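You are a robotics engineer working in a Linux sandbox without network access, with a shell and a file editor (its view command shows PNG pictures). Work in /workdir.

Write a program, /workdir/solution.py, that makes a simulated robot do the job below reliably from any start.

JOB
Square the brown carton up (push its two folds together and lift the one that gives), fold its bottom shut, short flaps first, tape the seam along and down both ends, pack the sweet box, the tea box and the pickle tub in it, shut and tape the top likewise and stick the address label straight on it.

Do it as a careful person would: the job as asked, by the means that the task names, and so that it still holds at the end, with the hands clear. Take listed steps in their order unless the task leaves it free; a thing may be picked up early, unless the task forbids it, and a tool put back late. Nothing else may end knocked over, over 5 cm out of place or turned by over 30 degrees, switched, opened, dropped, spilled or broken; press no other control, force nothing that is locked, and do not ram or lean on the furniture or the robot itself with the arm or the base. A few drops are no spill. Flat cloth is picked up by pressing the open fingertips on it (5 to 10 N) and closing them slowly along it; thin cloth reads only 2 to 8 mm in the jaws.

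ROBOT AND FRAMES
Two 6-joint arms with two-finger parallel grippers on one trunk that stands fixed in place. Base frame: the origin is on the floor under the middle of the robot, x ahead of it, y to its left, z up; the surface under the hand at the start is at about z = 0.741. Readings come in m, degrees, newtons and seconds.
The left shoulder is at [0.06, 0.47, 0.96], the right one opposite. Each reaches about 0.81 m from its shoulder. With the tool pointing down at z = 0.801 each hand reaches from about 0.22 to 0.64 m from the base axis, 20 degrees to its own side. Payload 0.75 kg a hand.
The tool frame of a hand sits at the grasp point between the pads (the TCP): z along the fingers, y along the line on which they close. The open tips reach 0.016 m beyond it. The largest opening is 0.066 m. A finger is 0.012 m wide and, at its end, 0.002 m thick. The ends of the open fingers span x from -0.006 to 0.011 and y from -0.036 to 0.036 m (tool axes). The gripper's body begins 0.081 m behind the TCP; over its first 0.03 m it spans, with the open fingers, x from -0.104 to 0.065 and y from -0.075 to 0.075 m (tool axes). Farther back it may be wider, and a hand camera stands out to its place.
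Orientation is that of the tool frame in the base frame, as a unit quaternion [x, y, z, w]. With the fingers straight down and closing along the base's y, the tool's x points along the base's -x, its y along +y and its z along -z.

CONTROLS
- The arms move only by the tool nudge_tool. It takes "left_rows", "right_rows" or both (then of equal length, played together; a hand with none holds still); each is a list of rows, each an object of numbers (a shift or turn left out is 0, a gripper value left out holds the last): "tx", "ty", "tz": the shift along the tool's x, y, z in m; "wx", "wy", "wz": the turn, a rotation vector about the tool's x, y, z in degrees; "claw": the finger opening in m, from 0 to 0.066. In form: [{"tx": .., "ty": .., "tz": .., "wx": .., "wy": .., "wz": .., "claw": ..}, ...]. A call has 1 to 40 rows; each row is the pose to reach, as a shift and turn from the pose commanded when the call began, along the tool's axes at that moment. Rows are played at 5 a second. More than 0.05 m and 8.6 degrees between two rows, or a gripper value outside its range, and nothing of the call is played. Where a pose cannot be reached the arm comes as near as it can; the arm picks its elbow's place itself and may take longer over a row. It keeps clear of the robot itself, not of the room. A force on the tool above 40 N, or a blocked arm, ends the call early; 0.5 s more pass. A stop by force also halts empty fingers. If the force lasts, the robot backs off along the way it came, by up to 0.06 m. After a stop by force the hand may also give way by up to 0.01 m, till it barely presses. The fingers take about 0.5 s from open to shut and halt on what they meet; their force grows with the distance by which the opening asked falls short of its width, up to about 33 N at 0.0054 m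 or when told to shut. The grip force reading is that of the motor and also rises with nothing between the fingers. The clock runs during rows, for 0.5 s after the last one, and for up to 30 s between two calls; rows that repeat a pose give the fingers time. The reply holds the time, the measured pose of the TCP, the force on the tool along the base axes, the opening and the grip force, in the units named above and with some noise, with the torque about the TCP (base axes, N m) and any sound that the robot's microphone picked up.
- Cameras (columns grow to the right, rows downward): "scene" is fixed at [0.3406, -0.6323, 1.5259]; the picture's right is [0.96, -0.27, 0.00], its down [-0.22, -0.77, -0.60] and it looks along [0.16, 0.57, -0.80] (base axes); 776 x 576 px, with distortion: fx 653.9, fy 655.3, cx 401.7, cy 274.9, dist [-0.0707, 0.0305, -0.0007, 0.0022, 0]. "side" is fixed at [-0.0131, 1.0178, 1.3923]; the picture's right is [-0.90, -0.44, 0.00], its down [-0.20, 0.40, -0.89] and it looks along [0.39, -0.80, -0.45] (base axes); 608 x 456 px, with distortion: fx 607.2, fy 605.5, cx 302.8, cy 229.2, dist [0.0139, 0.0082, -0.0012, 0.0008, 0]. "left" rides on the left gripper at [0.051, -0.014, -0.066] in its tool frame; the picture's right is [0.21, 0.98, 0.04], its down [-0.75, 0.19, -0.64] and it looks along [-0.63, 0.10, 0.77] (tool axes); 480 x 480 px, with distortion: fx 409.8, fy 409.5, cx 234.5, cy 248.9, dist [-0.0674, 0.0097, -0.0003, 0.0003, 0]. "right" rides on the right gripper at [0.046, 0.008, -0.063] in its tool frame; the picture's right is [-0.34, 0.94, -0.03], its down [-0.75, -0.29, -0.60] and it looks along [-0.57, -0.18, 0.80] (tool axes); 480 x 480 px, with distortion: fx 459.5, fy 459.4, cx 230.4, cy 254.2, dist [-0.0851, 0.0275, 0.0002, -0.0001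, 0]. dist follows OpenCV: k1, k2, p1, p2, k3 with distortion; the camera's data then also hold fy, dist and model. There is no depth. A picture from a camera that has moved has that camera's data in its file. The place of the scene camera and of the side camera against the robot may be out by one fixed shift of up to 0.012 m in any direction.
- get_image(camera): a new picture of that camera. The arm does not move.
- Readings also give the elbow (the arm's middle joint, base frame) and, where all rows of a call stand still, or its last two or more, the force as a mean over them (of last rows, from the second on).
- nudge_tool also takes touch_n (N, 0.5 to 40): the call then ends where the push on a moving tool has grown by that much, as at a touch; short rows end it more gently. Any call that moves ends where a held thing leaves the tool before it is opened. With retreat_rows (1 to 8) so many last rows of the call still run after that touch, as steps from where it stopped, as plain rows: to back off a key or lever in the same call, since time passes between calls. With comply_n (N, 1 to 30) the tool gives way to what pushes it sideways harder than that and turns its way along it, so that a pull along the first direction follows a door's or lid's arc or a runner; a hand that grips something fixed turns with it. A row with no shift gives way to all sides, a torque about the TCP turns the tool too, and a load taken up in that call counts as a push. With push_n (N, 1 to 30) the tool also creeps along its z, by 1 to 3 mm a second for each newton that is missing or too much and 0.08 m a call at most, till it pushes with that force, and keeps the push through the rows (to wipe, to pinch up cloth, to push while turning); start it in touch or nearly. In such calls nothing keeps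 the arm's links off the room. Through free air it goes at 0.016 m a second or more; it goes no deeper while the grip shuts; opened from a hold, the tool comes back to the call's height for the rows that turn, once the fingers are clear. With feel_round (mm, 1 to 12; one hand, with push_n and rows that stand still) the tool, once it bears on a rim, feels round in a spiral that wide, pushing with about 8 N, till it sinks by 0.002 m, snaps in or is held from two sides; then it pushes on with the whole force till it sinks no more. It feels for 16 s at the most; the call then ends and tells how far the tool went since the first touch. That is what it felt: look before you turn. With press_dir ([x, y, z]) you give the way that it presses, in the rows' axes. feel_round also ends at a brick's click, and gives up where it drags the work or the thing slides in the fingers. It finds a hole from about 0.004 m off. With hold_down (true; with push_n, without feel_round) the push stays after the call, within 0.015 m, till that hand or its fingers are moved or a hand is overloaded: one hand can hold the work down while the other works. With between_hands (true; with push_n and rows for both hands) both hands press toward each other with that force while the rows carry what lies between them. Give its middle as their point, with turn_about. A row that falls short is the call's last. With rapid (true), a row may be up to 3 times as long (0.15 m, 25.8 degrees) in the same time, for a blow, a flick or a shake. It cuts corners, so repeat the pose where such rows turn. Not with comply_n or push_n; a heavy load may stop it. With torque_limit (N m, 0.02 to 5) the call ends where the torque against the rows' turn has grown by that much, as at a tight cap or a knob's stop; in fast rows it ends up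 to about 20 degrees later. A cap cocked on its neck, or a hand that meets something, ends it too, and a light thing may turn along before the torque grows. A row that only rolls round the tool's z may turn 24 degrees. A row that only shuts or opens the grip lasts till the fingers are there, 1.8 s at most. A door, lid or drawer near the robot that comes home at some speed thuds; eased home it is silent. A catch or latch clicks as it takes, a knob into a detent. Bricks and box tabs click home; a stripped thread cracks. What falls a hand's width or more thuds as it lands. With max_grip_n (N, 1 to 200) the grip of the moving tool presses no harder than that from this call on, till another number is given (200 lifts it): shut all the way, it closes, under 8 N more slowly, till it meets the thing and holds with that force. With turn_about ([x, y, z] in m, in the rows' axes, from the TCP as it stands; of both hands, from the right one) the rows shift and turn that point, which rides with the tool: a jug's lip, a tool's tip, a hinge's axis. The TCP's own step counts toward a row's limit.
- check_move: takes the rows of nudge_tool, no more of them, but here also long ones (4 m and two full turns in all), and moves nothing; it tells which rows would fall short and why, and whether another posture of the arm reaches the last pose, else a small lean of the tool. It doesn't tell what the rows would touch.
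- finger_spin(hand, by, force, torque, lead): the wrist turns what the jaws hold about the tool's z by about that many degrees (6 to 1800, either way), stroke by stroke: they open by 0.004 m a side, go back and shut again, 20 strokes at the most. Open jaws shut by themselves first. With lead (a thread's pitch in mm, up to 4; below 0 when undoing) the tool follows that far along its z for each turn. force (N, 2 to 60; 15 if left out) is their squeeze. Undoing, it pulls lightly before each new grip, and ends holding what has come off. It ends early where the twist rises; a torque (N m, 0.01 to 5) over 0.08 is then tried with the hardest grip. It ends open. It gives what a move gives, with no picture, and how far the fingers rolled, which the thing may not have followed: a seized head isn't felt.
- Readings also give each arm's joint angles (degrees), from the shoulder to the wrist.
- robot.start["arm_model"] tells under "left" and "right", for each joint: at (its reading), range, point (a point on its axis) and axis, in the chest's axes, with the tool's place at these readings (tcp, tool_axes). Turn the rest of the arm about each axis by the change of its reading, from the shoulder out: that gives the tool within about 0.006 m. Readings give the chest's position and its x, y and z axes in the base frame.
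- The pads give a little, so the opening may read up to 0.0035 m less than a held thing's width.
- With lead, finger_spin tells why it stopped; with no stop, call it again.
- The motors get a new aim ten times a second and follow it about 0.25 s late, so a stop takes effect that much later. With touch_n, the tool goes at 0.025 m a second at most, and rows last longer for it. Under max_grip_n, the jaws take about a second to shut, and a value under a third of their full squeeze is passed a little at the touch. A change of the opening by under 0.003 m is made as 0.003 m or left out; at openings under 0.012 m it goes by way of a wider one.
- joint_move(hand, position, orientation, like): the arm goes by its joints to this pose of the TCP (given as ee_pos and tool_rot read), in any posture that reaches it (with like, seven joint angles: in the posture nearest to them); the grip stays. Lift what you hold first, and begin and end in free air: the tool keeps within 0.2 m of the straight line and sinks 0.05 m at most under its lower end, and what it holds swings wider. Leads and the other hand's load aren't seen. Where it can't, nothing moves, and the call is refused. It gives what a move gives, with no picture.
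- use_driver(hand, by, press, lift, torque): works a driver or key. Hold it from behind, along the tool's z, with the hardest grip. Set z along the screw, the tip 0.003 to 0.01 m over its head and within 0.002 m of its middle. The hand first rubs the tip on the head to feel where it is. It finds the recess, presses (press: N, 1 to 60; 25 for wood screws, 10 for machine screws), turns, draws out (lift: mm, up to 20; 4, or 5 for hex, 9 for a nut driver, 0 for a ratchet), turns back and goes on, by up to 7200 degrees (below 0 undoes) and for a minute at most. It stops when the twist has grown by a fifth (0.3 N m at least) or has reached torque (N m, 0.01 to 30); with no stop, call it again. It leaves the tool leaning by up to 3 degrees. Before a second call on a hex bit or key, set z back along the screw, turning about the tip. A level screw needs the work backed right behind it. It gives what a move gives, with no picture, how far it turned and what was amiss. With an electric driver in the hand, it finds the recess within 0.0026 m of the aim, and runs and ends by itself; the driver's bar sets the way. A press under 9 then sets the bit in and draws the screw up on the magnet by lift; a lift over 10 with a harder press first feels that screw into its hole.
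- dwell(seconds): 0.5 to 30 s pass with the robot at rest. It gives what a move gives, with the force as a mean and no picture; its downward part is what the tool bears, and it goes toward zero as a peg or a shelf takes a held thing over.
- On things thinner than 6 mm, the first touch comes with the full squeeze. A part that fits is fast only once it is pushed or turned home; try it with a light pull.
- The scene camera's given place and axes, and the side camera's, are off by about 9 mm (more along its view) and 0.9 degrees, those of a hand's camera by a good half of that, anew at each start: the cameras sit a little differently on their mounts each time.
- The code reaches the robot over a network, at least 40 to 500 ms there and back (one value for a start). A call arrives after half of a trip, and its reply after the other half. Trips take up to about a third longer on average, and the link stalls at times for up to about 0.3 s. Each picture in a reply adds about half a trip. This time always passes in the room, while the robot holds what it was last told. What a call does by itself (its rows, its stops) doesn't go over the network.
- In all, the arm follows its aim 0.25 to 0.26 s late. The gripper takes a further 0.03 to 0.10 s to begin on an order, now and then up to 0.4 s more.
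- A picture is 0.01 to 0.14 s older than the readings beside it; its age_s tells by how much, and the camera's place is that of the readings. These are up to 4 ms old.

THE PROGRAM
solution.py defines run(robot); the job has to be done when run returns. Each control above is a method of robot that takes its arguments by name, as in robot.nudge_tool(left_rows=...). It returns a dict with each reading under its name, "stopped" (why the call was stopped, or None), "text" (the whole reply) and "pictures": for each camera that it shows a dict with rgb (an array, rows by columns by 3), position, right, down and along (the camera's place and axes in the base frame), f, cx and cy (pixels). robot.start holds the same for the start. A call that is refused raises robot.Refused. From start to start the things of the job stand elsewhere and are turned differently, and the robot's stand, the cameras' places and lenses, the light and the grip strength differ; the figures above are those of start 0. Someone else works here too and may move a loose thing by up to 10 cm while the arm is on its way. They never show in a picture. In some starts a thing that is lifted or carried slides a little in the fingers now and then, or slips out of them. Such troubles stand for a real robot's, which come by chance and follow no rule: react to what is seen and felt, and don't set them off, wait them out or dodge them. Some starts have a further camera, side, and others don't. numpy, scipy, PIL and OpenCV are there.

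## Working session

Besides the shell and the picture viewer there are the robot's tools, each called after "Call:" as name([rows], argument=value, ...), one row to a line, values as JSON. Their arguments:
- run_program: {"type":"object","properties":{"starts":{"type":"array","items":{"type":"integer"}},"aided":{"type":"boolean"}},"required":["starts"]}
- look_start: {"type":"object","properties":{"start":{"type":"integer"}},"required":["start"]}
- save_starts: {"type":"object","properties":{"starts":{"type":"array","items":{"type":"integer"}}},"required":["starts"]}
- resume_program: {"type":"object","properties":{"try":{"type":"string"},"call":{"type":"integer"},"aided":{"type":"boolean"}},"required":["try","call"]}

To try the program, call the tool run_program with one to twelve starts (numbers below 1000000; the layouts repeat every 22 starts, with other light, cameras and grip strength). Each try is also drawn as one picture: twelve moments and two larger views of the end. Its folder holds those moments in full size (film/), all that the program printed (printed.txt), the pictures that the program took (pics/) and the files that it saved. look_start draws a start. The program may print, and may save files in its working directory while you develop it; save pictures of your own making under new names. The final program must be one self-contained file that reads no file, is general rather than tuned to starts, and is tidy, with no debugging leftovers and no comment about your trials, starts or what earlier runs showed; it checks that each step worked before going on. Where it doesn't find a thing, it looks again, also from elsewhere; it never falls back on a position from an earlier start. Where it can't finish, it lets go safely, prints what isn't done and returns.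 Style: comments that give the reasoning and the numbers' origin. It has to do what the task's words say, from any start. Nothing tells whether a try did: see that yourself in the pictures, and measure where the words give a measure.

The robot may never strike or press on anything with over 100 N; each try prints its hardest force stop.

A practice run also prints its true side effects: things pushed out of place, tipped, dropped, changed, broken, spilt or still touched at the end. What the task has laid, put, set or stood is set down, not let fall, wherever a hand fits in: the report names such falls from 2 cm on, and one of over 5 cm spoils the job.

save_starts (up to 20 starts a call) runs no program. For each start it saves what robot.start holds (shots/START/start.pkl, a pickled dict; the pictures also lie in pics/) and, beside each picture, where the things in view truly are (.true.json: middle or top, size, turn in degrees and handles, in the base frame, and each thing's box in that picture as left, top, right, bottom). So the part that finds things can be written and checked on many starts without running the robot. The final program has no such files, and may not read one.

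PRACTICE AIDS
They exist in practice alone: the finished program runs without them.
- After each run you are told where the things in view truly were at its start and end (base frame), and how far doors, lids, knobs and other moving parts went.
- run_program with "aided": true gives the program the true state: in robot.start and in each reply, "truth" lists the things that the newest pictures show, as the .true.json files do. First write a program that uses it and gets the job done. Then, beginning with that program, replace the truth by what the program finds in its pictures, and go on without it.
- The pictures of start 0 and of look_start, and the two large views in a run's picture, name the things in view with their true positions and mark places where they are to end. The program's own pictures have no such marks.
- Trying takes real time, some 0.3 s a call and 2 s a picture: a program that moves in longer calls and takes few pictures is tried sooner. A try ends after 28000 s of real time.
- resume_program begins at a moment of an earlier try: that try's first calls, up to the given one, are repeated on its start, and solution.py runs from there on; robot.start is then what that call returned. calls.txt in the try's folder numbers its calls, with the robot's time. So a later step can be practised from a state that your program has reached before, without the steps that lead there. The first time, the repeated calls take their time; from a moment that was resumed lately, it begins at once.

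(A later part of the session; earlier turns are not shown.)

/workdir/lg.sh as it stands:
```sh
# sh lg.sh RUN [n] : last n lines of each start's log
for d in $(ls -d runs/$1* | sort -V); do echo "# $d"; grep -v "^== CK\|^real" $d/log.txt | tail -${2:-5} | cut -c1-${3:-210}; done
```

Call:
run_program(starts=[1,3,16,13], aided=true)

```text
start 1: the program ran to its end; ended at 419 s after 244 calls; force stops 1, the hardest at 49 N; side effects: none; picture: runs/067_start1/film.png
truly, at the start (base frame, m): brown carton middle [0.397, -0.095, 0.746], turned -72.0 degrees; sweet box middle [0.304, 0.261, 0.762], turned -81.0 degrees; brown carton inside top [0.354, -0.108, 0.823], turned -72.0 degrees; tea box middle [0.324, 0.076, 0.764], turned 108.0 degrees; pickle tub middle [0.422, 0.242, 0.765], turned -98.0 degrees; address label middle [0.512, 0.143, 0.82], turned -92.0 degrees; label feeder middle [0.538, 0.142, 0.782], turned -92.0 degrees; brown carton left bottom flap middle [0.307, -0.092, 0.753], turned to 0.0 degrees (shut 90.0, open 0.0); brown carton front bottom flap middle [0.312, -0.122, 0.746], turned to 0.0 degrees (shut 90.0, open 0.0); brown carton left wall middle [0.388, -0.066, 0.753], turned to 2.0 degrees (shut 90.0, open 0.0); brown carton left top flap middle [0.469, -0.041, 0.753], turned to 0.0 degrees (shut 90.0, open 0.0); brown carton back bottom flap middle [0.357, -0.265, 0.756], turned to 0.0 degrees (shut 90.0, open 0.0); roti cloth middle [0.35, 0.481, 0.763], its own corners [[0.352, 0.525, 0.745], [0.383, 0.463, 0.745], [0.294, 0.407, 0.747], [0.306, 0.524, 0.775]], 17% lying open; brown carton front top flap middle [0.482, -0.068, 0.746], turned to 0.0 degrees (shut 90.0, open 0.0); brown carton back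 wall middle [0.442, -0.238, 0.756], turned to 178.0 degrees (shut 90.0, open 0.0); brown carton right bottom flap middle [0.37, -0.292, 0.749], turned to -0.0 degrees (shut 90.0, open 0.0)
truly, at the end (base frame, m): brown carton middle [0.431, -0.176, 0.871], turned 3.0 degrees; sweet box middle [0.309, 0.296, 0.762], turned -179.0 degrees; brown carton inside top [0.427, -0.099, 0.916], turned 3.0 degrees; tea box middle [0.535, 0.288, 0.764], turned 159.0 degrees; pickle tub middle [0.422, 0.242, 0.765], turned -98.0 degrees; address label middle [0.512, 0.143, 0.82], turned -92.0 degrees; brown carton back bottom flap middle [0.424, -0.027, 0.96], turned to 6.5 degrees (shut 90.0, open 0.0); brown carton back wall middle [0.424, -0.022, 0.871], turned to 90.8 degrees (shut 90.0, open 0.0); brown carton left bottom flap middle [0.357, -0.104, 0.931], turned to 69.4 degrees (shut 90.0, open 0.0); brown carton left wall middle [0.321, -0.105, 0.871], turned to 89.2 degrees (shut 90.0, open 0.0); brown carton back top flap middle [0.424, -0.023, 0.782], turned to 0.3 degrees (shut 90.0, open 0.0); brown carton right bottom flap middle [0.498, -0.095, 0.93], turned to 72.2 degrees (shut 90.0, open 0.0); brown carton left top flap middle [0.32, -0.105, 0.786], turned to -1.3 degrees (shut 90.0, open 0.0); brown carton front bottom flap middle [0.431, -0.172, 0.96], turned to 5.2 degrees (shut 90.0, open 0.0); brown carton right wall middle [0.534, -0.093, 0.871], turned to 89.2 degrees (shut 90.0, open 0.0); brown carton front top flap middle [0.432, -0.177, 0.782], turned to -1.3 degrees (shut 90.0, open 0.0)
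truly, parts that move: brown carton left bottom flap turns from 90 (shut) to 0 (open) degrees: 0 at the start, -0.1 to 117.2 on the way, 69.4 at the end; brown carton front bottom flap turns from 90 (shut) to 0 (open) degrees: 0 at the start, -1.4 to 5.9 on the way, 5.2 at the end; brown carton left wall turns from 90 (shut) to 0 (open) degrees: 2 at the start, 2 to 135 on the way, 89.2 at the end; brown carton left top flap turns from 90 (shut) to 0 (open) degrees: 0 at the start, -1.3 to 0 on the way, -1.3 at the end; brown carton back bottom flap turns from 90 (shut) to 0 (open) degrees: 0 at the start, -12.8 to 18.9 on the way, 6.5 at the end; brown carton front top flap turns from 90 (shut) to 0 (open) degrees: 0 at the start, -5.8 to 5.1 on the way, -1.3 at the end; brown carton back wall turns from 90 (shut) to 0 (open) degrees: 178 at the start, 45 to 178 on the way, 90.8 at the end; brown carton right bottom flap turns from 90 (shut) to 0 (open) degrees: -0 at the start, -0 to 101.1 on the way, 72.2 at the end

start 3: the program ran to its end; ended at 757 s after 439 calls; force stops 0; side effects: none; picture: runs/067_start3/film.png
truly, at the start (base frame, m): brown carton middle [0.405, -0.103, 0.749], turned -92.0 degrees; sweet box middle [0.532, 0.273, 0.765], turned 119.0 degrees; brown carton inside top [0.36, -0.101, 0.825], turned -92.0 degrees; tea box middle [0.41, 0.282, 0.767], turned 162.0 degrees; pickle tub middle [0.332, 0.08, 0.769], turned -4.0 degrees; address label middle [0.646, 0.107, 0.822], turned -111.0 degrees; brown carton left wall middle [0.406, -0.072, 0.755], turned to 2.0 degrees (shut 90.0, open 0.0); brown carton back wall middle [0.399, -0.252, 0.758], turned to 178.0 degrees (shut 90.0, open 0.0); brown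 carton front bottom flap middle [0.316, -0.099, 0.749], turned to 0.0 degrees (shut 90.0, open 0.0); brown carton left bottom flap middle [0.321, -0.069, 0.755], turned to 0.0 degrees (shut 90.0, open 0.0); brown carton left top flap middle [0.491, -0.076, 0.755], turned to 0.0 degrees (shut 90.0, open 0.0); brown carton front top flap middle [0.493, -0.106, 0.749], turned to 0.0 degrees (shut 90.0, open 0.0); brown carton back bottom flap middle [0.31, -0.249, 0.758], turned to 0.0 degrees (shut 90.0, open 0.0); brown carton right wall middle [0.397, -0.283, 0.751], turned to 2.0 degrees (shut 90.0, open 0.0); brown carton back top flap middle [0.487, -0.256, 0.758], turned to 0.0 degrees (shut 90.0, open 0.0); brown carton right bottom flap middle [0.313, -0.279, 0.751], turned to -0.0 degrees (shut 90.0, open 0.0)
truly, at the end (base frame, m): brown carton middle [0.374, -0.14, 0.873], turned -27.0 degrees; sweet box middle [0.532, 0.273, 0.765], turned 119.0 degrees; brown carton inside top [0.409, -0.072, 0.918], turned -27.0 degrees; tea box middle [0.41, 0.282, 0.767], turned 162.0 degrees; pickle tub middle [0.654, 0.288, 0.769], turned 44.0 degrees; address label middle [0.646, 0.107, 0.822], turned -111.0 degrees; brown carton left bottom flap middle [0.348, -0.041, 0.92], turned to 90.0 degrees (shut 90.0, open 0.0); brown carton right bottom flap middle [0.471, -0.103, 0.92], turned to 90.0 degrees (shut 90.0, open 0.0); brown carton left wall middle [0.314, -0.023, 0.873], turned to 89.7 degrees (shut 90.0, open 0.0); brown carton right wall middle [0.505, -0.121, 0.873], turned to 89.7 degrees (shut 90.0, open 0.0); brown carton front bottom flap middle [0.392, -0.106, 0.924], turned to 90.2 degrees (shut 90.0, open 0.0); brown carton back bottom flap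 middle [0.427, -0.038, 0.924], turned to 90.3 degrees (shut 90.0, open 0.0); brown carton back wall middle [0.445, -0.004, 0.873], turned to 90.3 degrees (shut 90.0, open 0.0); brown carton left top flap middle [0.314, -0.023, 0.789], turned to -1.1 degrees (shut 90.0, open 0.0); brown carton right top flap middle [0.504, -0.121, 0.789], turned to 1.2 degrees (shut 90.0, open 0.0); red tape gun middle [0.458, -0.454, 0.776], turned 25.0 degrees
truly, parts that move: brown carton left wall turns from 90 (shut) to 0 (open) degrees: 2 at the start, 2 to 135 on the way, 89.7 at the end; brown carton back wall turns from 90 (shut) to 0 (open) degrees: 178 at the start, 45 to 178 on the way, 90.3 at the end; brown carton front bottom flap turns from 90 (shut) to 0 (open) degrees: 0 at the start, -1.5 to 90.4 on the way, 90.2 at the end; brown carton left bottom flap turns from 90 (shut) to 0 (open) degrees: 0 at the start, 0 to 116.2 on the way, 90 at the end; brown carton left top flap turns from 90 (shut) to 0 (open) degrees: 0 at the start, -2.3 to 0 on the way, -1.1 at the end; brown carton front top flap turns from 90 (shut) to 0 (open) degrees: 0 at the start, -5.4 to 3.7 on the way, 1.8 at the end; brown carton back bottom flap turns from 90 (shut) to 0 (open) degrees: 0 at the start, -24.8 to 90.8 on the way, 90.3 at the end; brown carton right wall turns from 90 (shut) to 0 (open) degrees: 2 at the start, 2 to 135 on the way, 89.7 at the end

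start 16: the program ran to its end; ended at 692 s after 377 calls; force stops 0; side effects: none; picture: runs/067_start16/film.png
truly, at the start (base frame, m): brown carton middle [0.504, -0.144, 0.734], turned -103.0 degrees; sweet box middle [0.345, 0.173, 0.75], turned -94.0 degrees; brown carton inside top [0.461, -0.134, 0.811], turned -103.0 degrees; tea box middle [0.336, 0.026, 0.752], turned -63.0 degrees; pickle tub middle [0.407, 0.035, 0.752], turned 170.0 degrees; address label middle [0.514, 0.153, 0.808], turned -80.0 degrees; label feeder middle [0.539, 0.158, 0.77], turned -80.0 degrees; brown carton left bottom flap middle [0.428, -0.095, 0.741], turned to 0.0 degrees (shut 90.0, open 0.0); brown carton front bottom flap middle [0.418, -0.124, 0.734], turned to 0.0 degrees (shut 90.0, open 0.0); brown carton back bottom flap middle [0.384, -0.27, 0.743], turned to 0.0 degrees (shut 90.0, open 0.0); brown carton left wall middle [0.511, -0.114, 0.741], turned to 2.0 degrees (shut 90.0, open 0.0); brown carton right bottom flap middle [0.381, -0.3, 0.737], turned to -0.0 degrees (shut 90.0, open 0.0); brown carton back wall middle [0.471, -0.29, 0.743], turned to 178.0 degrees (shut 90.0, open 0.0); brown carton right wall middle [0.464, -0.319, 0.737], turned to 2.0 degrees (shut 90.0, open 0.0); brown carton left top flap middle [0.594, -0.133, 0.741], turned to 0.0 degrees (shut 90.0, open 0.0); brown carton front top flap middle [0.591, -0.164, 0.734], turned to 0.0 degrees (shut 90.0, open 0.0)
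truly, at the end (base frame, m): brown carton middle [0.381, -0.079, 0.785], turned 174.0 degrees; sweet box middle [0.429, 0.303, 0.75], turned -169.0 degrees; brown carton inside top [0.389, -0.003, 0.74], turned 174.0 degrees; tea box middle [0.26, 0.261, 0.752], turned 98.0 degrees; pickle tub middle [0.559, 0.309, 0.752], turned 138.0 degrees; address label middle [0.514, 0.153, 0.808], turned -80.0 degrees; brown carton front top flap middle [0.378, -0.106, 0.862], turned to -45.0 degrees (shut 90.0, open 0.0); brown carton back top flap middle [0.397, 0.101, 0.862], turned to -45.2 degrees (shut 90.0, open 0.0); brown carton right top flap middle [0.282, 0.008, 0.87], turned to 0.7 degrees (shut 90.0, open 0.0); brown carton back wall middle [0.394, 0.074, 0.785], turned to 91.3 degrees (shut 90.0, open 0.0); brown carton right wall middle [0.281, 0.009, 0.785], turned to 88.7 degrees (shut 90.0, open 0.0); brown carton left top flap middle [0.495, -0.014, 0.87], turned to -1.3 degrees (shut 90.0, open 0.0); brown carton right bottom flap middle [0.319, 0.005, 0.738], turned to 89.9 degrees (shut 90.0, open 0.0); brown carton front bottom flap middle [0.385, -0.041, 0.734], turned to 90.2 degrees (shut 90.0, open 0.0); brown carton back bottom flap middle [0.39, 0.036, 0.734], turned to 90.2 degrees (shut 90.0, open 0.0); brown carton left wall middle [0.494, -0.014, 0.785], turned to 88.7 degrees (shut 90.0, open 0.0)
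truly, parts that move: brown carton left bottom flap turns from 90 (shut) to 0 (open) degrees: 0 at the start, -0.3 to 117.2 on the way, 89.9 at the end; brown carton front bottom flap turns from 90 (shut) to 0 (open) degrees: 0 at the start, -1.5 to 90.4 on the way, 90.2 at the end; brown carton back bottom flap turns from 90 (shut) to 0 (open) degrees: 0 at the start, -13.1 to 90.4 on the way, 90.2 at the end; brown carton left wall turns from 90 (shut) to 0 (open) degrees: 2 at the start, 2 to 135 on the way, 88.7 at the end; brown carton right bottom flap turns from 90 (shut) to 0 (open) degrees: -0 at the start, -0 to 103.3 on the way, 89.9 at the end; brown carton back wall turns from 90 (shut) to 0 (open) degrees: 178 at the start, 45 to 178 on the way, 91.3 at the end; brown carton right wall turns from 90 (shut) to 0 (open) degrees: 2 at the start, 2 to 135 on the way, 88.7 at the end; brown carton left top flap turns from 90 (shut) to 0 (open) degrees: 0 at the start, -1.3 to 0 on the way, -1.3 at the end

start 13: the program ran to its end; ended at 446 s after 270 calls; force stops 0; side effects: parcel front bottom is still touched; parcel right bottom is still touched; picture: runs/067_start13/film.png
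truly, at the start (base frame, m): brown carton middle [0.505, -0.108, 0.742], turned -94.0 degrees; sweet box middle [0.43, 0.238, 0.759], turned 173.0 degrees; brown carton inside top [0.461, -0.105, 0.819], turned -94.0 degrees; tea box middle [0.557, 0.237, 0.761], turned 132.0 degrees; pickle tub middle [0.412, 0.088, 0.762], turned -8.0 degrees; address label middle [0.638, 0.138, 0.816], turned -94.0 degrees; brown carton left bottom flap middle [0.423, -0.072, 0.749], turned to 0.0 degrees (shut 90.0, open 0.0); brown carton front bottom flap middle [0.416, -0.102, 0.742], turned to 0.0 degrees (shut 90.0, open 0.0); brown carton back bottom flap middle [0.406, -0.251, 0.751], turned to 0.0 degrees (shut 90.0, open 0.0); brown carton left wall middle [0.507, -0.078, 0.749], turned to 2.0 degrees (shut 90.0, open 0.0); brown carton right bottom flap middle [0.407, -0.282, 0.745], turned to -0.0 degrees (shut 90.0, open 0.0); brown carton back wall middle [0.494, -0.258, 0.751], turned to 178.0 degrees (shut 90.0, open 0.0); brown carton right wall middle [0.492, -0.288, 0.745], turned to 2.0 degrees (shut 90.0, open 0.0); brown carton left top flap middle [0.592, -0.084, 0.749], turned to 0.0 degrees (shut 90.0, open 0.0); brown carton front top flap middle [0.594, -0.115, 0.742], turned to 0.0 degrees (shut 90.0, open 0.0); brown carton back top flap middle [0.583, -0.264, 0.751], turned to 0.0 degrees (shut 90.0, open 0.0)
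truly, at the end (base frame, m): brown carton middle [0.363, -0.129, 0.871], turned 3.0 degrees; sweet box middle [0.449, 0.347, 0.759], turned -163.0 degrees; brown carton inside top [0.361, -0.058, 0.924], turned 3.0 degrees; tea box middle [0.598, 0.287, 0.761], turned 161.0 degrees; pickle tub middle [0.42, 0.508, 0.762], turned -6.0 degrees; address label middle [0.638, 0.138, 0.816], turned -94.0 degrees; brown carton right bottom flap middle [0.497, -0.059, 0.954], turned to 28.8 degrees (shut 90.0, open 0.0); brown carton right wall middle [0.508, -0.059, 0.872], turned to 55.3 degrees (shut 90.0, open 0.0); brown carton back wall middle [0.441, 0.002, 0.883], turned to 124.7 degrees (shut 90.0, open 0.0); brown carton back bottom flap middle [0.445, 0.002, 0.971], turned to -16.1 degrees (shut 90.0, open 0.0); brown carton front bottom flap middle [0.367, -0.145, 0.958], turned to -8.7 degrees (shut 90.0, open 0.0); brown carton right top flap middle [0.505, -0.049, 0.788], turned to -1.4 degrees (shut 90.0, open 0.0); brown carton back top flap middle [0.437, 0.011, 0.794], turned to 1.3 degrees (shut 90.0, open 0.0); brown carton left wall middle [0.296, -0.068, 0.881], turned to 55.3 degrees (shut 90.0, open 0.0); brown carton left bottom flap middle [0.301, -0.079, 0.965], turned to 1.5 degrees (shut 90.0, open 0.0); brown carton front top flap middle [0.359, -0.125, 0.782], turned to -10.2 degrees (shut 90.0, open 0.0)
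truly, parts that move: brown carton left bottom flap turns from 90 (shut) to 0 (open) degrees: 0 at the start, 0 to 11 on the way, 1.5 at the end; brown carton front bottom flap turns from 90 (shut) to 0 (open) degrees: 0 at the start, -15.2 to 0.2 on the way, -8.7 at the end; brown carton back bottom flap turns from 90 (shut) to 0 (open) degrees: 0 at the start, -30.6 to 0.5 on the way, -16.1 at the end; brown carton left wall turns from 90 (shut) to 0 (open) degrees: 2 at the start, 2 to 135 on the way, 55.3 at the end; brown carton right bottom flap turns from 90 (shut) to 0 (open) degrees: -0 at the start, -0 to 40.6 on the way, 28.8 at the end; brown carton back wall turns from 90 (shut) to 0 (open) degrees: 178 at the start, 45 to 178 on the way, 124.7 at the end; brown carton right wall turns from 90 (shut) to 0 (open) degrees: 2 at the start, 2 to 135 on the way, 55.3 at the end; brown carton left top flap turns from 90 (shut) to 0 (open) degrees: 0 at the start, -2.2 to 0 on the way, -0.9 at the end
```

```bash
cd /workdir && sh lg.sh 067 16 260
```

```text
# runs/067_start1
-- making room
-- opening the carton
track #143 v3 1s share 0.75 moved [0,8,19] -0 corner 18 flaps [] | ERR [0,0,-1] -0.0 true corner 18 tilt 0 flaps []
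-- squaring it up
track #164 v2 0s share 0.67 moved [-3,-7,1] -0 corner 79 flaps [] | ERR [0,1,-1] 0.2 true corner 79 tilt 0 flaps []
track #181 v3 0s share 0.65 moved [2,-1,0] -1 corner 92 flaps [22] | ERR [0,2,0] 0.1 true corner 92 tilt 0 flaps [21]
-- setting it in place
-- shutting the bottom
track #197 v3 0s share 0.67 moved [11,-7,2] -1 corner 83 flaps [23,0,0,1] | ERR [0,1,0] -0.0 true corner 84 tilt 0 flaps [21,1,-0,0]
track #213 v2 0s share 0.57 moved [-3,-6,-2] -0 corner 89 flaps [-4,1] | ERR [0,1,-2] -0.6 true corner 88 tilt 0 flaps [-0,-1]
track #224 v2 0s share 0.21 | ERR [4,39,-2] -20.2 true corner 88 tilt 0 flaps [1]
track #228 v2 1s share 0.25 | ERR [4,39,-2] -20.2 true corner 88 tilt 0 flaps [1]
track #232 v2 3s share 0.49 moved [-4,-40,0] 20 corner 87 flaps [3] | ERR [0,-1,-2] 0.1 true corner 88 tilt 0 flaps [1]
TEXT 238 ['stopped in row 5 (right hand): the force on the tool passed its limit at 49 N (the readings are from after the stop); the commanded pose is now the measured one']
track #244 v2 0s share 0.36 moved [-11,16,2] 10 corner 90 flaps [] | ERR [-38,-3,0] 0.0 true corner 89 tilt 0 flaps []
EXC 244 Failed('the left hand does not hold both long flaps down') shut | ["raise Failed('the left hand does not hold both long flaps down')"] 
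# runs/067_start3
TEXT 313 ['heard: snap']
track #328 v3 0s share 0.56 moved [0,0,0] 0 corner 90 flaps [] | ERR [1,2,0] -0.1 true corner 90 tilt 0 flaps []
taped 335 False [6,6,6,5,6,5,5,5,5,5,5,5,5] [_,7,7,7,7,7,7,7,6,6,5,4,2] [4,0,0,_,_,_,_,_,_,_,_,_,_] | [7,7,6,7] | [1,2,2,2] |
REFUSED joint_move it found no way there; nothing moved
TEXT 355 ['heard: rip']
PRINT 358 the tape does not run along the seam
TEXT 363 ['heard: snap']
track #378 v3 0s share 0.57 moved [0,0,0] -0 corner 90 flaps [] | ERR [1,2,0] -0.1 true corner 90 tilt 0 flaps []
taped 385 False [6,6,6,6,5,5,5,5,5,5,5,5,4] [_,7,7,7,7,7,6,6,6,6,5,3,2] [3,0,0,_,_,_,_,_,_,_,_,_,_] | [7,7,6,6] | [2,2,2,2] |
TEXT 404 ['heard: rip']
TEXT 405 ['heard: rip']
PRINT 407 the tape does not run along the seam
TEXT 412 ['heard: snap']
track #427 v3 0s share 0.61 moved [0,-1,0] -0 corner 90 flaps [] | ERR [1,2,0] -0.2 true corner 90 tilt 0 flaps []
taped 434 False [6,6,5,6,5,5,5,5,5,5,5,5,5] [_,7,7,7,7,6,7,6,6,5,5,3,2] [1,0,0,_,_,_,_,_,_,_,_,_,_] | [7,6,6,6] | [2,2,2,2] |
EXC 434 Failed('the tape does not cover the seam and both ends') tape | ["raise Failed('the tape does not cover the seam and both ends')"] 
# runs/067_start13
-- making room
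-- opening the carton
track #123 v2 0s share 0.83 moved [-5,0,1] 1 corner 2 flaps [] | ERR [0,-1,1] -0.0 true corner 2 tilt 0 flaps []
track #144 v3 1s share 0.82 moved [1,-3,-1] -0 corner 2 flaps [] | ERR [0,0,0] 0.0 true corner 2 tilt 0 flaps []
track #164 v3 1s share 0.83 moved [1,-1,0] -0 corner 2 flaps [] | ERR [0,0,0] -0.0 true corner 2 tilt 0 flaps []
track #184 v3 1s share 0.73 moved [-3,5,19] -1 corner 18 flaps [] | ERR [0,0,-1] -0.0 true corner 18 tilt 0 flaps []
-- squaring it up
track #204 v2 0s share 0.34 moved [-3,-19,1] -2 corner 86 flaps [] | ERR [4,3,-6] -2.2 true corner 87 tilt 3 flaps []
track #220 v3 0s share 0.48 moved [-5,-2,0] 4 corner 94 flaps [0] | ERR [1,0,0] 0.1 true corner 93 tilt 0 flaps [1]
-- setting it in place
-- shutting the bottom
track #237 v3 0s share 0.68 moved [12,-6,2] 0 corner 85 flaps [2,-1,-6,0] | ERR [1,1,0] -0.3 true corner 84 tilt 0 flaps [1,0,-5,0]
track #262 v2 0s share 0.25 | ERR [74,-3,-10] -35.4 true corner 55 tilt 8 flaps [-16,-9]
track #266 v2 1s share 0.22 | ERR [74,-3,-9] -35.5 true corner 55 tilt 7 flaps [-16,-9]
track #270 v2 3s share 0.24 | ERR [74,-3,-9] -35.5 true corner 55 tilt 7 flaps [-16,-9]
EXC 270 Failed('the carton is not to be seen as it should be') shut>watch_flaps>watch | ['carton = self.bench.watch(arms, corners=(80, 96) if loose else (90, 90), flaps={key: a for key, a in angles.items() if np.ptp(a)})'] 
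# runs/067_start16
TEXT 293 ['heard: rip, rip, rip']
TEXT 298 ['heard: rip, rip, rip, rip']
TEXT 299 ['heard: rip']
TEXT 301 ['heard: rip']
TEXT 303 ['heard: snap']
REFUSED joint_move it found no way there; nothing moved
REFUSED joint_move it found no way there; nothing moved
REFUSED joint_move it found no way there; nothing moved
track #327 v3 0s share 0.42 moved [-1,-4,0] -0 corner 90 flaps [] | ERR [0,0,-2] -0.7 true corner 89 tilt 0 flaps []
taped 334 True [8,8,8,8,8,8,8,8,8,8,8,8,7] [8,8,8,8,8,7,7,6,6,6,7,6,7] [_,_,_,_,_,_,_,_,_,_,_,_,_] | [7,7,7,7] | [3,3,4,4] [_,_,_,_] |
-- turning the carton over
track #357 v3 0s share 0.57 moved [0,1,1] 4 corner 90 flaps [] | ERR [0,0,1] 0.9 true corner 89 tilt 0 flaps []
-- spreading its top flaps
track #374 v3 0s share 0.58 moved [-2,-1,-1] 0 corner 90 flaps [-47,-20] | ERR [-1,-1,1] 0.2 true corner 89 tilt 0 flaps [-45,-45]
-- packing the sweet box
EXC 374 NoRoom('the left arm finds no room for its move') <lambda>>pack>persist><lambda>>put_in>choose | ['dip = body.choose(packing(self.bench.carton.lid, good, place))[2]'] 
```

```bash
cd /workdir && cat src/f_moves.py src/g_plan.py
```

```text
# ======================================================================== the moves

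CARD = ('carton',)
FRONT_TIP, REAR_TIP = np.array([.010, 0, .0155]), np.array([-.001, 0, .0155])     # corners of the fingers' ends


def lifted(pose, height):
    return pose.shifted(UP * height)


def outer_tip(R, outward):
    """The end of that open finger which lies toward `outward`."""
    return TIP + EY * OPEN / 2 * np.sign(R[:, 1] @ outward)


# ------------------------------------------------------------------------ squaring up

FLAT_MIDDLE = Pose((WIDTH / 2, 0, -BOARD))


def sliding(flat, spot):
    """The flat carton's poses on its way to lie with its middle on the spot."""
    return [(flat.pose @ FLAT_MIDDLE).toward(spot, t) @ FLAT_MIDDLE.inv() for t in np.linspace(0, 1, 5)]


def lies_at(flat, spot):
    here = flat.pose @ FLAT_MIDDLE
    return norm(spot.p - here.p) < .015 and spot.angle_to(here) < 5


def dragging(flat, spot, hand):
    """Fingertips, pressed on both ends of the flat carton, take it along."""
    options = []
    for across, dip, roll in itertools.product((0, -.1, .1), (80, 70, 62, 55), (180, 90, -90)):
        points = [pose @ [WIDTH / 2 - SIDE[hand] * .155, across, .005] for pose in sliding(flat, spot)]
        way = [with_tip(point, pointing(point - shoulder(hand), dip, roll)) for point in points]
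        options.append((abs(across) * .05 - dip * 4e-4, [lifted(way[0], .035), *way, lifted(way[-1], .035)]))
    return Move(hand, 0., options, CARD, ['table'])


def stopping(flat):
    """The left fingertips stand on the table before the left fold; if the hand has to swerve, only one of them meets it."""
    along, options = unit(level(flat.pose.R[:, 0])), []
    for dip, swerve, (roll, tip) in itertools.product((68, 60, 54), (0, 25, -25), ((0, FRONT_TIP), (180, REAR_TIP))):
        R = pointing(rot(UP, swerve) @ along, dip, roll)
        stop = with_tip(flat.edge(0) - BOARD * along + .001 * UP, R, tip + (outer_tip(R, along) - TIP) * bool(swerve))
        options.append(((68 - dip) * 5e-4 + abs(swerve) * 4e-4, [lifted(stop, .04), stop]))
    return Move('left', OPEN, options, CARD, ['table'])


GIVING = ((2, 16), (8, 16), (16, 15), (26, 10), (38, 6), (50, 4), (60, 4))       # the corner, and the push on the fold there


def popping(flat):
    """The right fingertips push the right fold toward the left one and take it up in its arc."""
    along = unit(level(flat.pose.R[:, 0]))
    folds = [flat.at(flat.pose, corner).edge(2) - BOARD * along for corner, _ in GIVING]
    options = []
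    for dip, roll, tip in ((76, 0, FRONT_TIP), (68, 0, FRONT_TIP), (82, 0, FRONT_TIP), (73, 180, REAR_TIP), (62, 180, REAR_TIP)):
        way = [with_tip(fold, pointing(-along, dip, roll), tip) for fold in [folds[0] + .022 * along, *folds]]
        options.append((abs(dip - 76) * 4e-4 + roll * 2e-5, [lifted(way[0], .03), *way], tip))
    return Move('right', OPEN, options, CARD, ['table'])


OVERBENT = 168.         # aimed at this corner, the soft arms bend the tube to about 135 degrees; it springs back to 75


def bent(spot, corner):
    """The standing tube with that corner, its diagonal from fold to fold kept along the spot's x."""
    skew = azimuth([LENGTH + WIDTH * cosd(corner), WIDTH * sind(corner)])
    return standing(spot @ placed((np.interp(corner, [33, 93], [.05, 0]), 0, .006), -skew), corner)


def holding_tube(spot, roll, slant):
    """The right hand's hold on the back bottom flap, in that flap's axes. It slants so as to reach farther."""
    flap = bent(spot, 33).flap(BACK, BOTTOM)
    return flap.inv() @ Pose(flap @ [0, .063, 0], pointing(-flap.R[:, 2], 90, roll) @ rot(EY, -slant * np.sign(roll)))


def raising(lying, spot):
    """The right hand takes the upper bottom flap of the lying tube, stands the tube up and follows its bending."""
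    options = []
    for roll, slant, dip in itertools.product((90, -90), (35, 50, 20, 0, 62), (35, 45, 55, 65)):
        hold = holding_tube(spot, roll, slant)
        ends = [bent(spot, corner).flap(BACK, BOTTOM) @ hold for corner in (33, 60, 90, 120, 150, OVERBENT)]
        way = []
        if lying:
            # The gripper is too wide to come level to a flap so near the table.
            take = Pose(lying.flap(BACK, BOTTOM) @ [0, .063, -.003], pointing(lying.pose.R[:, 1], dip, roll) @ rot(EY, -slant * np.sign(roll)))
            shift = ends[0].p + .014 * UP - take.p
            way = [take.shifted(-.035 * lying.pose.R[:, 1])] + [
                Pose(take.p + shift * [t, t, sind(90 * t)], take.toward(ends[0], t).R) for t in np.linspace(0, 1, 6)]
        options.append((abs(slant - 35) * 3e-4 + (dip - 35) * 8e-4, way + ends, hold))
    return Move('right', .04, options, CARD)


def pushing_wall(tube, dip, roll, gap=0.):
    """Shut fingers on the left wall, near the left fold, pointing at the other fold but for 15 degrees."""
    return with_tip(tube.wall(LEFT) @ [.05, -.015, -BOARD - gap], pointing(rot(UP, -15) @ (tube.edge(2) - tube.edge(0)), dip, roll))


def bending(spot, tube=None):
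    options = []
    for dip, roll in itertools.product((14, 25), (0, 180)):
        first = pushing_wall(tube or bent(spot, 33), dip, roll, .02)
        options.append((dip * 2e-4 + roll * 1e-5, [first] + [pushing_wall(bent(spot, c), dip, roll) for c in (60, 90, 120, 150, OVERBENT)], (dip, roll)))
    return Move('left', 0., options, CARD)


def carrying(carton, goal, hand, walls, lift):
    """A hand takes the open carton by the upright flap of one of these walls and sets it down as `goal`."""
    options = []
    for (k, wall), roll, slant in itertools.product(enumerate(walls), (90, -90), (0, 20, -20)):
        flap = carton.flap(wall, carton.upper)
        take = Pose(flap @ [0, .058, 0], pointing(flap.R[:, 2], 90, roll) @ rot(EY, slant))
        leave = goal.pose @ carton.pose.inv() @ take
        options.append((k * .004 + abs(slant) * 2e-4,
                        [lifted(take, .045), take, lifted(take, lift), lifted(leave, lift), leave, lifted(leave, .045)]))
    return Move(hand, .03, options, CARD)


# ------------------------------------------------------------------------ folding flaps
# A flap is named by `side`, the unit vector from the lid's middle to its wall, in the lid's axes.

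FOLD = np.arange(0, 91, 10.)
SPRING = 42.                # degrees by which a crease springs back


def is_short(side):
    return abs(side[0]) > .5


def on_flap(lid, side, angle, out, along=0.):
    """The point on the flap's outer face that lies `out` from its crease."""
    crease = side * (LENGTH + BOARD) / 2 - UP * BOARD + EY * along if is_short(side) else side * (WIDTH + BOARD) / 2 + EX * along
    return lid @ (crease + out * (cosd(angle) * UP - sind(angle) * side) + BOARD / 2 * (cosd(angle) * side + sind(angle) * UP))


def folding_force(lid, side, angle, out, rest=0.):
    """What bends the flap so far. A short crease gives at 0.3 to 0.4 N m: after 10 degrees when new, later once it has been bent."""
    torque = (.3 + .1 * abs(angle) / 90) * (1 if is_short(side) else LENGTH / WIDTH)
    share = np.clip((angle - rest) / (SPRING + 10 if abs(rest) > 15 else 10), -1, 1)
    return -torque * share / out * lid.R @ (cosd(angle) * side + sind(angle) * UP)


def creasing(lid):
    """The left hand folds the near short flap of the tube that the right hand holds. Its two fingers square the tube."""
    options = []
    for dip, roll in itertools.product((32, 40), (0, 180)):
        way = [with_tip(on_flap(lid, -EX, f, np.interp(f, [0, 90], [.058, .052]), .027), pointing(lid.R[:, 0], dip, roll)) for f in FOLD]
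        options.append((dip * 3e-4, [way[0].shifted(-.045 * lid.R[:, 0]), *way]))
    return Move('left', OPEN, options, CARD)


def near_short(lid):
    options = []
    for dip, swerve in itertools.product((35, 42), (0, -12)):
        way = [with_tip(on_flap(lid, -EX, f, .052, -.008), lid.R @ pointing(heading(swerve), dip, 180), FRONT_TIP - .002 * EX) for f in FOLD]
        options.append((dip * 4e-4 - swerve * 4e-4, [way[0].shifted(-.025 * lid.R[:, 0]), *way]))
    return Move('left', .03, options, CARD)


def far_short(lid):
    """One open finger draws the far short flap down; then each finger stands on one of the short flaps."""
    options = []
    for dip, swerve in itertools.product((76, 70, 64), (0, 10, -10)):
        R = lid.R @ pointing(heading(90 + swerve), dip)
        way = [with_tip(on_flap(lid, EX, f, np.interp(f, [0, 90], [.062, .069]), -.016 + (76 - dip) * .001), R, outer_tip(R, lid.R[:, 0]))
               for f in FOLD[:-1]]
        span = with_tip(lid @ [0, -.016 + (76 - dip) * .0005, -BOARD / 2], R)
        options.append(((76 - dip) * 8e-4 + abs(swerve) * 4e-4, [way[0].shifted(lid.R @ [.02, 0, .04]), *way, span]))
    return Move('right', OPEN, options, CARD)


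def long_fold(rest):
    """Angles and distances from the crease at which to push a long flap. While it leans outward, only its edge can be reached."""
    angles = np.linspace(min(rest, 0), 90, 12)
    return list(zip(angles, np.interp(angles, [-25, 0, 40, 90], [.07, .06, .06, .054])))


def far_long(lid, rest):
    options = []
    for dip, swerve in itertools.product((58, 52), (0, -10)):
        way = [with_tip(on_flap(lid, EY, f, out, -.075) + lid.R[:, 1] * np.interp(f, [-45, 0], [.009, 0]),
                        lid.R @ pointing(heading(swerve - 20 * cosd(max(f, 0))), dip - 12 * cosd(max(f, 0)), 180), FRONT_TIP)
               for f, out in long_fold(rest)]
        options.append(((58 - dip) * 1e-3 - swerve * 6e-4, [way[0].shifted(.022 * lid.R[:, 1]), *way]))
    return Move('left', 0., options, CARD)


def near_long(lid, rest):
    options = []
    for along, dip, swerve, roll in itertools.product((-.04, -.02, 0), (62, 52), (0, 15), (0, 180)):
        way = [with_tip(on_flap(lid, -EY, f, max(out, .06), along) - lid.R[:, 1] * np.interp(f, [-45, 0], [.006, 0]),
                        lid.R @ pointing(heading(90 + swerve), np.interp(f, [-45, 0, 90], [35, dip - 10, dip]), roll)) for f, out in long_fold(rest)]
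        options.append((along * .2 - dip * 2e-4 + swerve * 2e-4, [way[0].shifted(-.022 * lid.R[:, 1]), *way]))
    return Move('right', 0., options, CARD)


SPLAY = np.arange(20, -81, -10.)


def splayed(spot):
    carton = standing(spot, upper=TOP)
    carton.flaps.update({(FRONT, TOP): -45., (BACK, TOP): -45.})
    return carton


def splaying(lid, hand):
    """Shut fingers hook a long flap outward."""
    side, options = EY * SIDE[hand], []
    for swerve, dip, roll in itertools.product((0, 20, 40, -20), (68, 58), (0, 180)):
        R = lid.R @ pointing(rot(UP, swerve * SIDE[hand]) @ -side, dip, roll)
        way = [with_tip(on_flap(lid, side, f, .058) - .006 * lid.R @ (cosd(f) * side + sind(f) * UP), R) for f in SPLAY]
        options.append((abs(swerve) * 1e-4 + roll * 1e-5 - dip * 5e-4, [lifted(way[0], .05), *way]))
    return Move(hand, 0., options, CARD)


def pressing_lid(lid, hand, x, y, opening, dips):
    """Both fingertips on the shut lid, from the hand's own side."""
    presses = [(abs(swerve) * 1e-4 + roll * 2e-5 + k * .003,
                with_tip(lid @ [x, y, BOARD / 2], lid.R @ pointing(heading(SIDE[hand] * (swerve - 90)), dip, roll)))
               for swerve in (0, 20, 40, -20) for roll in (0, 180) for k, dip in enumerate(dips)]
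    return Move(hand, opening, [(cost, [lifted(press, .035), press]) for cost, press in presses], CARD)


# ------------------------------------------------------------------------ taping

# In the gun's axes: the middle of its roller, and the hand's hold. The hand slants so far along the
# handle that this rests against it before the gun's half kilogram has turned it by 2 degrees between the pads.
ROLLER, ROLLER_RADIUS = np.array([.140, -.049, .029]), .012
GUN_HOLD = Pose((-.036, -.017, .020), pointing(EX, 42))
HANDLE = .022                       # its width in the jaws
WALL, ROOF = END + ROLLER_RADIUS, BOARD / 2 + ROLLER_RADIUS     # the roller's middle when it runs on an end wall, and on the lid
TAIL = .048                         # the leaflet shows the tape about 5 cm down the ends


def taking_gun(pose):
    hold = pose @ GUN_HOLD
    return Move('right', .04, [(0, [lifted(hold.back(.07), .05), hold.back(.04), hold, lifted(hold.back(.03), .04)])], ['tape gun'], ['table'], least=.002)


def shifting_gun(pose, goal):
    """The hand takes the handle from above and slides the gun over the table."""
    options = []
    for dip, roll, x, askew in itertools.product((80, 70, 95, 110, 50), (180, 0), (-.085, -.06), (0, 20, -20)):
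        way = [pose.toward(goal, t) @ Pose((x, -.017, .031), pointing(heading(askew * (t == 0)), dip, roll)) for t in (0, .5, 1)]
        if dip > 60 or not roll:
            options.append((abs(dip - 80) * 2e-4 + x * .1 + abs(askew) * 5e-4, [lifted(way[0], .06), *way, lifted(way[-1], .05)]))
    return Move('right', .048, options, ['tape gun'], ['table'])


def rolling(lid, x, z, slope):
    """The hand's pose with the roller at (x, z) over the seam. At slope 0 the gun points along the seam, at 90 down."""
    R = axes_zx(-lid.R[:, 1], lid.R @ [cosd(slope), 0, -sind(slope)])
    # As the push on the far wall builds up, the soft wrist swings the roller 6 mm to the left.
    return Pose(lid @ [x, np.interp(x, [END, WALL], [0, -.006]), z] - R @ ROLLER, R) @ GUN_HOLD


def taping(lid, gun):
    options = [((108 - far) * 4e-4 + (near - 20) * 4e-4, [rolling(lid, *at) for at in (
        (WALL + .02, -TAIL - .006, far), (WALL, -TAIL, far), (WALL, 0, far), (WALL, ROOF + .012, 90), (END, ROOF, 85), (.04, ROOF, 85), (-.078, ROOF, 60), (-END, ROOF, 38),
        (-WALL, 0, near), (-WALL, -.038, near), (-WALL, -.038, 55), (-WALL - .03, -.035, 55))], far, near)
        for far in (108, 100, 94) for near in (20, 26)]
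    return Move('right', .022, options, CARD, load=gun.boxes(GUN_HOLD.inv()))


def steadying(lid):
    return pressing_lid(lid, 'left', 0, .055, .05, (52, 45))


# ------------------------------------------------------------------------ turning over

def turning(start, goal, hand):
    """The hands squeeze the long walls, lift the carton, roll it over and set it down.

    The shut left fingers are only a pivot. The open right ones turn the carton, and they
    hold it by friction only while they stand nearly square to the wall.
    """
    below, above = start.lid.shifted(-UP * (CREASE[FRONT] + .01)), goal.lid.shifted(-UP * (CREASE[FRONT] - .01))
    high = below.toward(above, .5)
    high = lifted(high, below.p[2] + .085 - high.p[2])
    stages = ([(below, 0, 10), (lifted(below, .03), 0, 4)] + [(high, roll, 0) for roll in range(0, 181, 15)]
              + [(lifted(above, .05), 180, 0), (lifted(above, .012), 180, 8), (lifted(above, -.002), 180, 10)])
    if hand == 'left':
        manners = [((swerve + dip) * 5e-4, [pointing(heading(swerve - 90), dip, 180)] * len(stages)) for swerve in (18, 30, 42) for dip in (18, 28)]
    else:
        manners = [(abs(first) * 2e-4, [rot(EX, -dip) @ rot(EY, first + way_round * roll) @ pointing(EY, 0) for _, roll, dip in stages])
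                   for way_round in (1, -1) for first in (0, 20, -20)]
    options = []
    for cost, turns in manners:
        way = [with_tip(axle @ (EY * SIDE[hand] * (WIDTH / 2 + BOARD + .001)), axle.R @ R) for (axle, _, _), R in zip(stages, turns)]
        options.append((cost, [way[0].back(.025), *way, way[-1].back(.025)], [-SIDE[hand] * axle.R[:, 1] for axle, _, _ in stages]))
    return Move(hand, 0. if hand == 'left' else OPEN, options, CARD)


# ------------------------------------------------------------------------ goods and label

GENTLE = 10.                            # N: holds the goods, and light cartons bear it
TAKING_DIPS = (75, 62, 50, 40)          # the flatter the hand, the farther it reaches
LEANS = (0, 10, -10, 18, -18)


def good_hold(good, dip):
    """The hand's hold in the axes of a packet or tub: across its width, the camera toward the arm."""
    return with_tip(UP * (good.size[2] - .019) + EX * .012 * cosd(dip), pointing(EX, dip, 180))


def alike(good, pose):
    """All poses in which the thing looks as it does in this one."""
    return [pose @ placed((0, 0, 0), turn) for turn in np.arange(0, 360, good.period)]


def taking(good, pose, hand, dip, leans=(0,)):
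    """The hand comes from a little way back, where its camera sees the whole thing. It may lean away from a neighbour."""
    options = []
    for same, lean in itertools.product(alike(good, pose), leans):
        hold = same @ good_hold(good, dip).turned(EX, lean, UP * (good.size[2] - .019))
        options.append((abs(lean) * .002, [lifted(hold, .07).shifted(-.04 * (sind(dip) + cosd(dip)) * same.R[:, 0]), lifted(hold, .035), hold]))
    return Move(hand, OPEN, options, [good.name], ['table'], least=0.)


def packing(lid, good, place, dips=(78, 72, 66)):
    """Place -1 and 1 are the carton's ends, 0 its middle. The goods go along the right wall, which leaves room for the camera.

    The gripper is nearly as wide as the carton is long, so it leans to set a packet down at an end, on its inner edge first.
    """
    options = []
    for dip, play, lean in itertools.product(dips, (.007, .016, .028), (20, 24) if place else (0,)):
        floor = lid @ [place * (.038 + good.size[1] / 2), (good.size[0] - WIDTH) / 2 + play, BOARD * (.5 + abs(place)) - 2 * CREASE[FRONT]]
        low = (placed(floor, azimuth(-lid.R[:, 1])) @ good_hold(good, dip)).turned(lid.R[:, 1], -place * lean, floor - lid.R[:, 0] * place * good.size[1] / 2)
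        over = low.shifted(lid.R @ [-place * .012, .006, .06])
        options.append((lean * 2e-4 - dip * 2e-4, [over.shifted(lid.R @ [-place * .02, .02, .13]), over, low], dip))
    return Move('left', good.size[1], options, [good.name], ['table'], least=0.)


PINCH = .016            # how far the fingers reach over the label's free end
LABEL_SIDE = .03        # the leaflet shows it beside the seam, lengthwise


def label_axes(pitch, swerve, roll):
    """Tool axes, in the label's, with the jaws' faces parallel to its width."""
    return rot(EY, pitch) @ pointing(heading(swerve), 0, roll)


def laying_label(lid, swerve, roll):
    """The label's far end touches down first; the hand then swings down about it."""
    options = [(abs(pitch - 30) * 4e-4, [lid @ with_tip(np.array([.057 - .096 * cosd(up), LABEL_SIDE, .004 + .096 * sind(up) + over]), label_axes(pitch, swerve, roll))
                                         for up, over in ((43, .04), (43, 0), (33, 0), (23, 0), (13, 0), (3, 0))]) for pitch in (30, 36)]
    return Move('left', 0., options, touches=CARD)


def taking_label(label, lid, can):
    """The jaws close on the label's free end, from above and below, and peel it off backward and upward.

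    They come to it askew if need be, but only in a manner in which they `can` lay it on the lid.
    """
    options = []
    manners = [manner for manner in itertools.product(range(-60, 61, 15), (90, -90)) if can(laying_label(lid, *manner))]
    for pitch, (swerve, roll) in itertools.product((15, 25, 33), manners):
        pinch = label.pose @ with_tip(np.array([PINCH - label.size[0] / 2, 0, label.size[2]]), label_axes(pitch, swerve, roll))
        out = -label.pose.R[:, 0]
        options.append((pitch * 3e-4 + abs(swerve) * 4e-4, [pinch.shifted(.025 * out), pinch, pinch.shifted(.03 * out + .04 * UP)], swerve, roll))
    return Move('left', .024, options, touches=[label.name], least=.006)


# ======================================================================== where to work

class Plan:
    """The spots on the table at which the stages of the job are within reach and have room.

    The goods do not count as obstacles: those that are in the way are put aside.
    """

    def __init__(self, bench):
        self.bench, self.body = bench, bench.body
        self.loose = [*CARD, *(good.name for good in bench.goods)]
        self.swept = []             # boxes that the hands and the carton will pass through

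    def spots(self, x, y, yaw, spans=(.12, .2, 30)):
        """Spots round the given one, the nearest first; a turn of 7.5 degrees counts as 2 cm."""
        steps = np.array([.02, .02, 7.5])
        grid = itertools.product(*(range(-n, n + 1) for n in np.round(spans / steps).astype(int)))
        return [placed((x + dx, y + dy, self.bench.height), yaw + turn) for dx, dy, turn in sorted(grid, key=norm) * steps]

    def stands_free(self, boxes, overhang, gap):
        points = np.concatenate([box.skin(.04) for box in boxes])
        return ((self.bench.table.inv() @ points)[:, 0].min() > -overhang
                and self.body.solids(without=['table', *self.loose]).distance(points).min() > gap)

    def trial(self, cartons, moves, overhang, gap):
        """What is swept if the carton takes these shapes and the hands make these moves; None where they cannot."""
        swept = [box for carton in cartons for box in carton.boxes()]
        if not self.stands_free(swept, overhang, gap):
            return None
        self.body.things['carton'] = swept
        try:
            paths = [(move, self.body.choose(move, self.loose[1:], alone=True, enough=.006)[0]) for move in moves]
        except Failed:
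            return None
        return lambda: swept + [box for move, path in paths for q in path for box in
                                arm_boxes(move.hand, q, move.opening) + [b.moved(chain(move.hand, q)[0]) for b in move.load]]

    def find(self, what, spots, cartons, moves, overhang=-.012, gap=.012):
        """The first spot that will do, if possible also when the carton comes to stand a little off it."""
        fallback = []
        for spot in spots:
            swept = self.trial(cartons(spot), moves(spot), overhang, gap)
            if swept:
                slips = [placed(shift, 0) @ spot @ placed((0, 0, 0), turn) for shift, turn in (((.01, .01, 0), 4), ((.01, -.01, 0), -4), ((-.012, 0, 0), 0))]
                count = sum(bool(self.trial(cartons(spot), moves(slip), overhang, gap)) for slip in slips)
                fallback.append((count, spot, swept))
                if count == len(slips) or len(fallback) == 12:
                    break
        if not fallback:
            raise Failed(f'there is no room on the table to {what}')
        _, spot, swept = max(fallback, key=lambda found: found[0])
        self.swept += swept()
        return spot

    def shutting(self, lid, rest):
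        yield far_short(lid)
        yield steadying(lid)
        yield taping(lid, self.bench.gun)
        yield from (near_short(lid), far_long(lid, rest), near_long(lid, rest))

    def squaring(self, spot):
        yield creasing(bent(spot, 90).lid)
        yield from (raising(None, spot), bending(spot), carrying(bent(spot, 90), standing(self.bottom), 'right', (FRONT, BACK), .014))

    def opening(self, spot):
        flat = self.bench.carton
        lying = flat.at(spot @ FLAT_MIDDLE.inv())
        yield from (popping(lying), stopping(lying), raising(flat.at(lying.pose, 20), self.bend))
        yield from (dragging(flat, spot, hand) for hand in SIDE if not lies_at(flat, spot))

    def finishing(self, spot):
        carton = standing(spot, upper=TOP)
        yield from self.shutting(carton.lid, -45)
        carton.flaps = dict.fromkeys(carton.flaps, 90.)
        self.body.things['carton'] = carton.boxes()
        yield taking_label(self.bench.label, carton.lid, lambda move: self.body.can(move, self.loose[1:]))

    def filling(self, spot):
        carton = standing(spot, upper=TOP)
        yield from (packing(carton.lid, good, place) for good, place in zip(self.bench.goods, (1, -1, 0)))
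        yield from (splaying(carton.lid, hand) for hand in SIDE)
        yield from (turning(standing(self.bottom), carton, hand) for hand in SIDE)
        yield carrying(carton, standing(self.top, upper=TOP), 'left', (LEFT,), 0)

    def make(self):
        """The searches start where both arms reach best, with the seam pointing at the left shoulder."""
        bench, flat = self.bench, self.bench.carton
        x = max(.4, (bench.table @ [0, -bench.table.p[1], 0])[0] + .14)
        self.bottom = self.find('shut the bottom', self.spots(x, -.06, -25), lambda s: [standing(s)], lambda s: self.shutting(standing(s).lid, 0))
        for near in (0, .08):
            # Nearer to the right shoulder the hand can hold the tube more steeply, which helps where the trunk is in its way.
            self.bend = self.find('square the carton', self.spots(x - near, -.06 - near, -65),
                                  lambda s: [bent(s, c) for c in (33, 90, 135)], self.squaring, .02)
            with suppress(() if near else Failed):
                self.flat = self.find('open the carton', [flat.pose @ FLAT_MIDDLE] + self.spots(x + .04, -.16, -72),
                                      lambda s: [flat.at(pose) for pose in sliding(flat, s)[2:]], self.opening, .07, .002)
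                break
        self.top = self.find('shut the top', self.spots(x, -.04, -25), lambda s: [standing(s, upper=TOP)], self.finishing)
        self.fill = self.find('fill the carton', self.spots(*self.top.p[:2], azimuth(self.top.R[:, 0])), lambda s: [splayed(s)], self.filling, .035, .008)
        bench.enter_carton(flat)
        self.keep_out = Solids([b for b in self.swept if b.pose.p[2] - np.abs(b.pose.R[2]) @ b.half < bench.height + .07])
```

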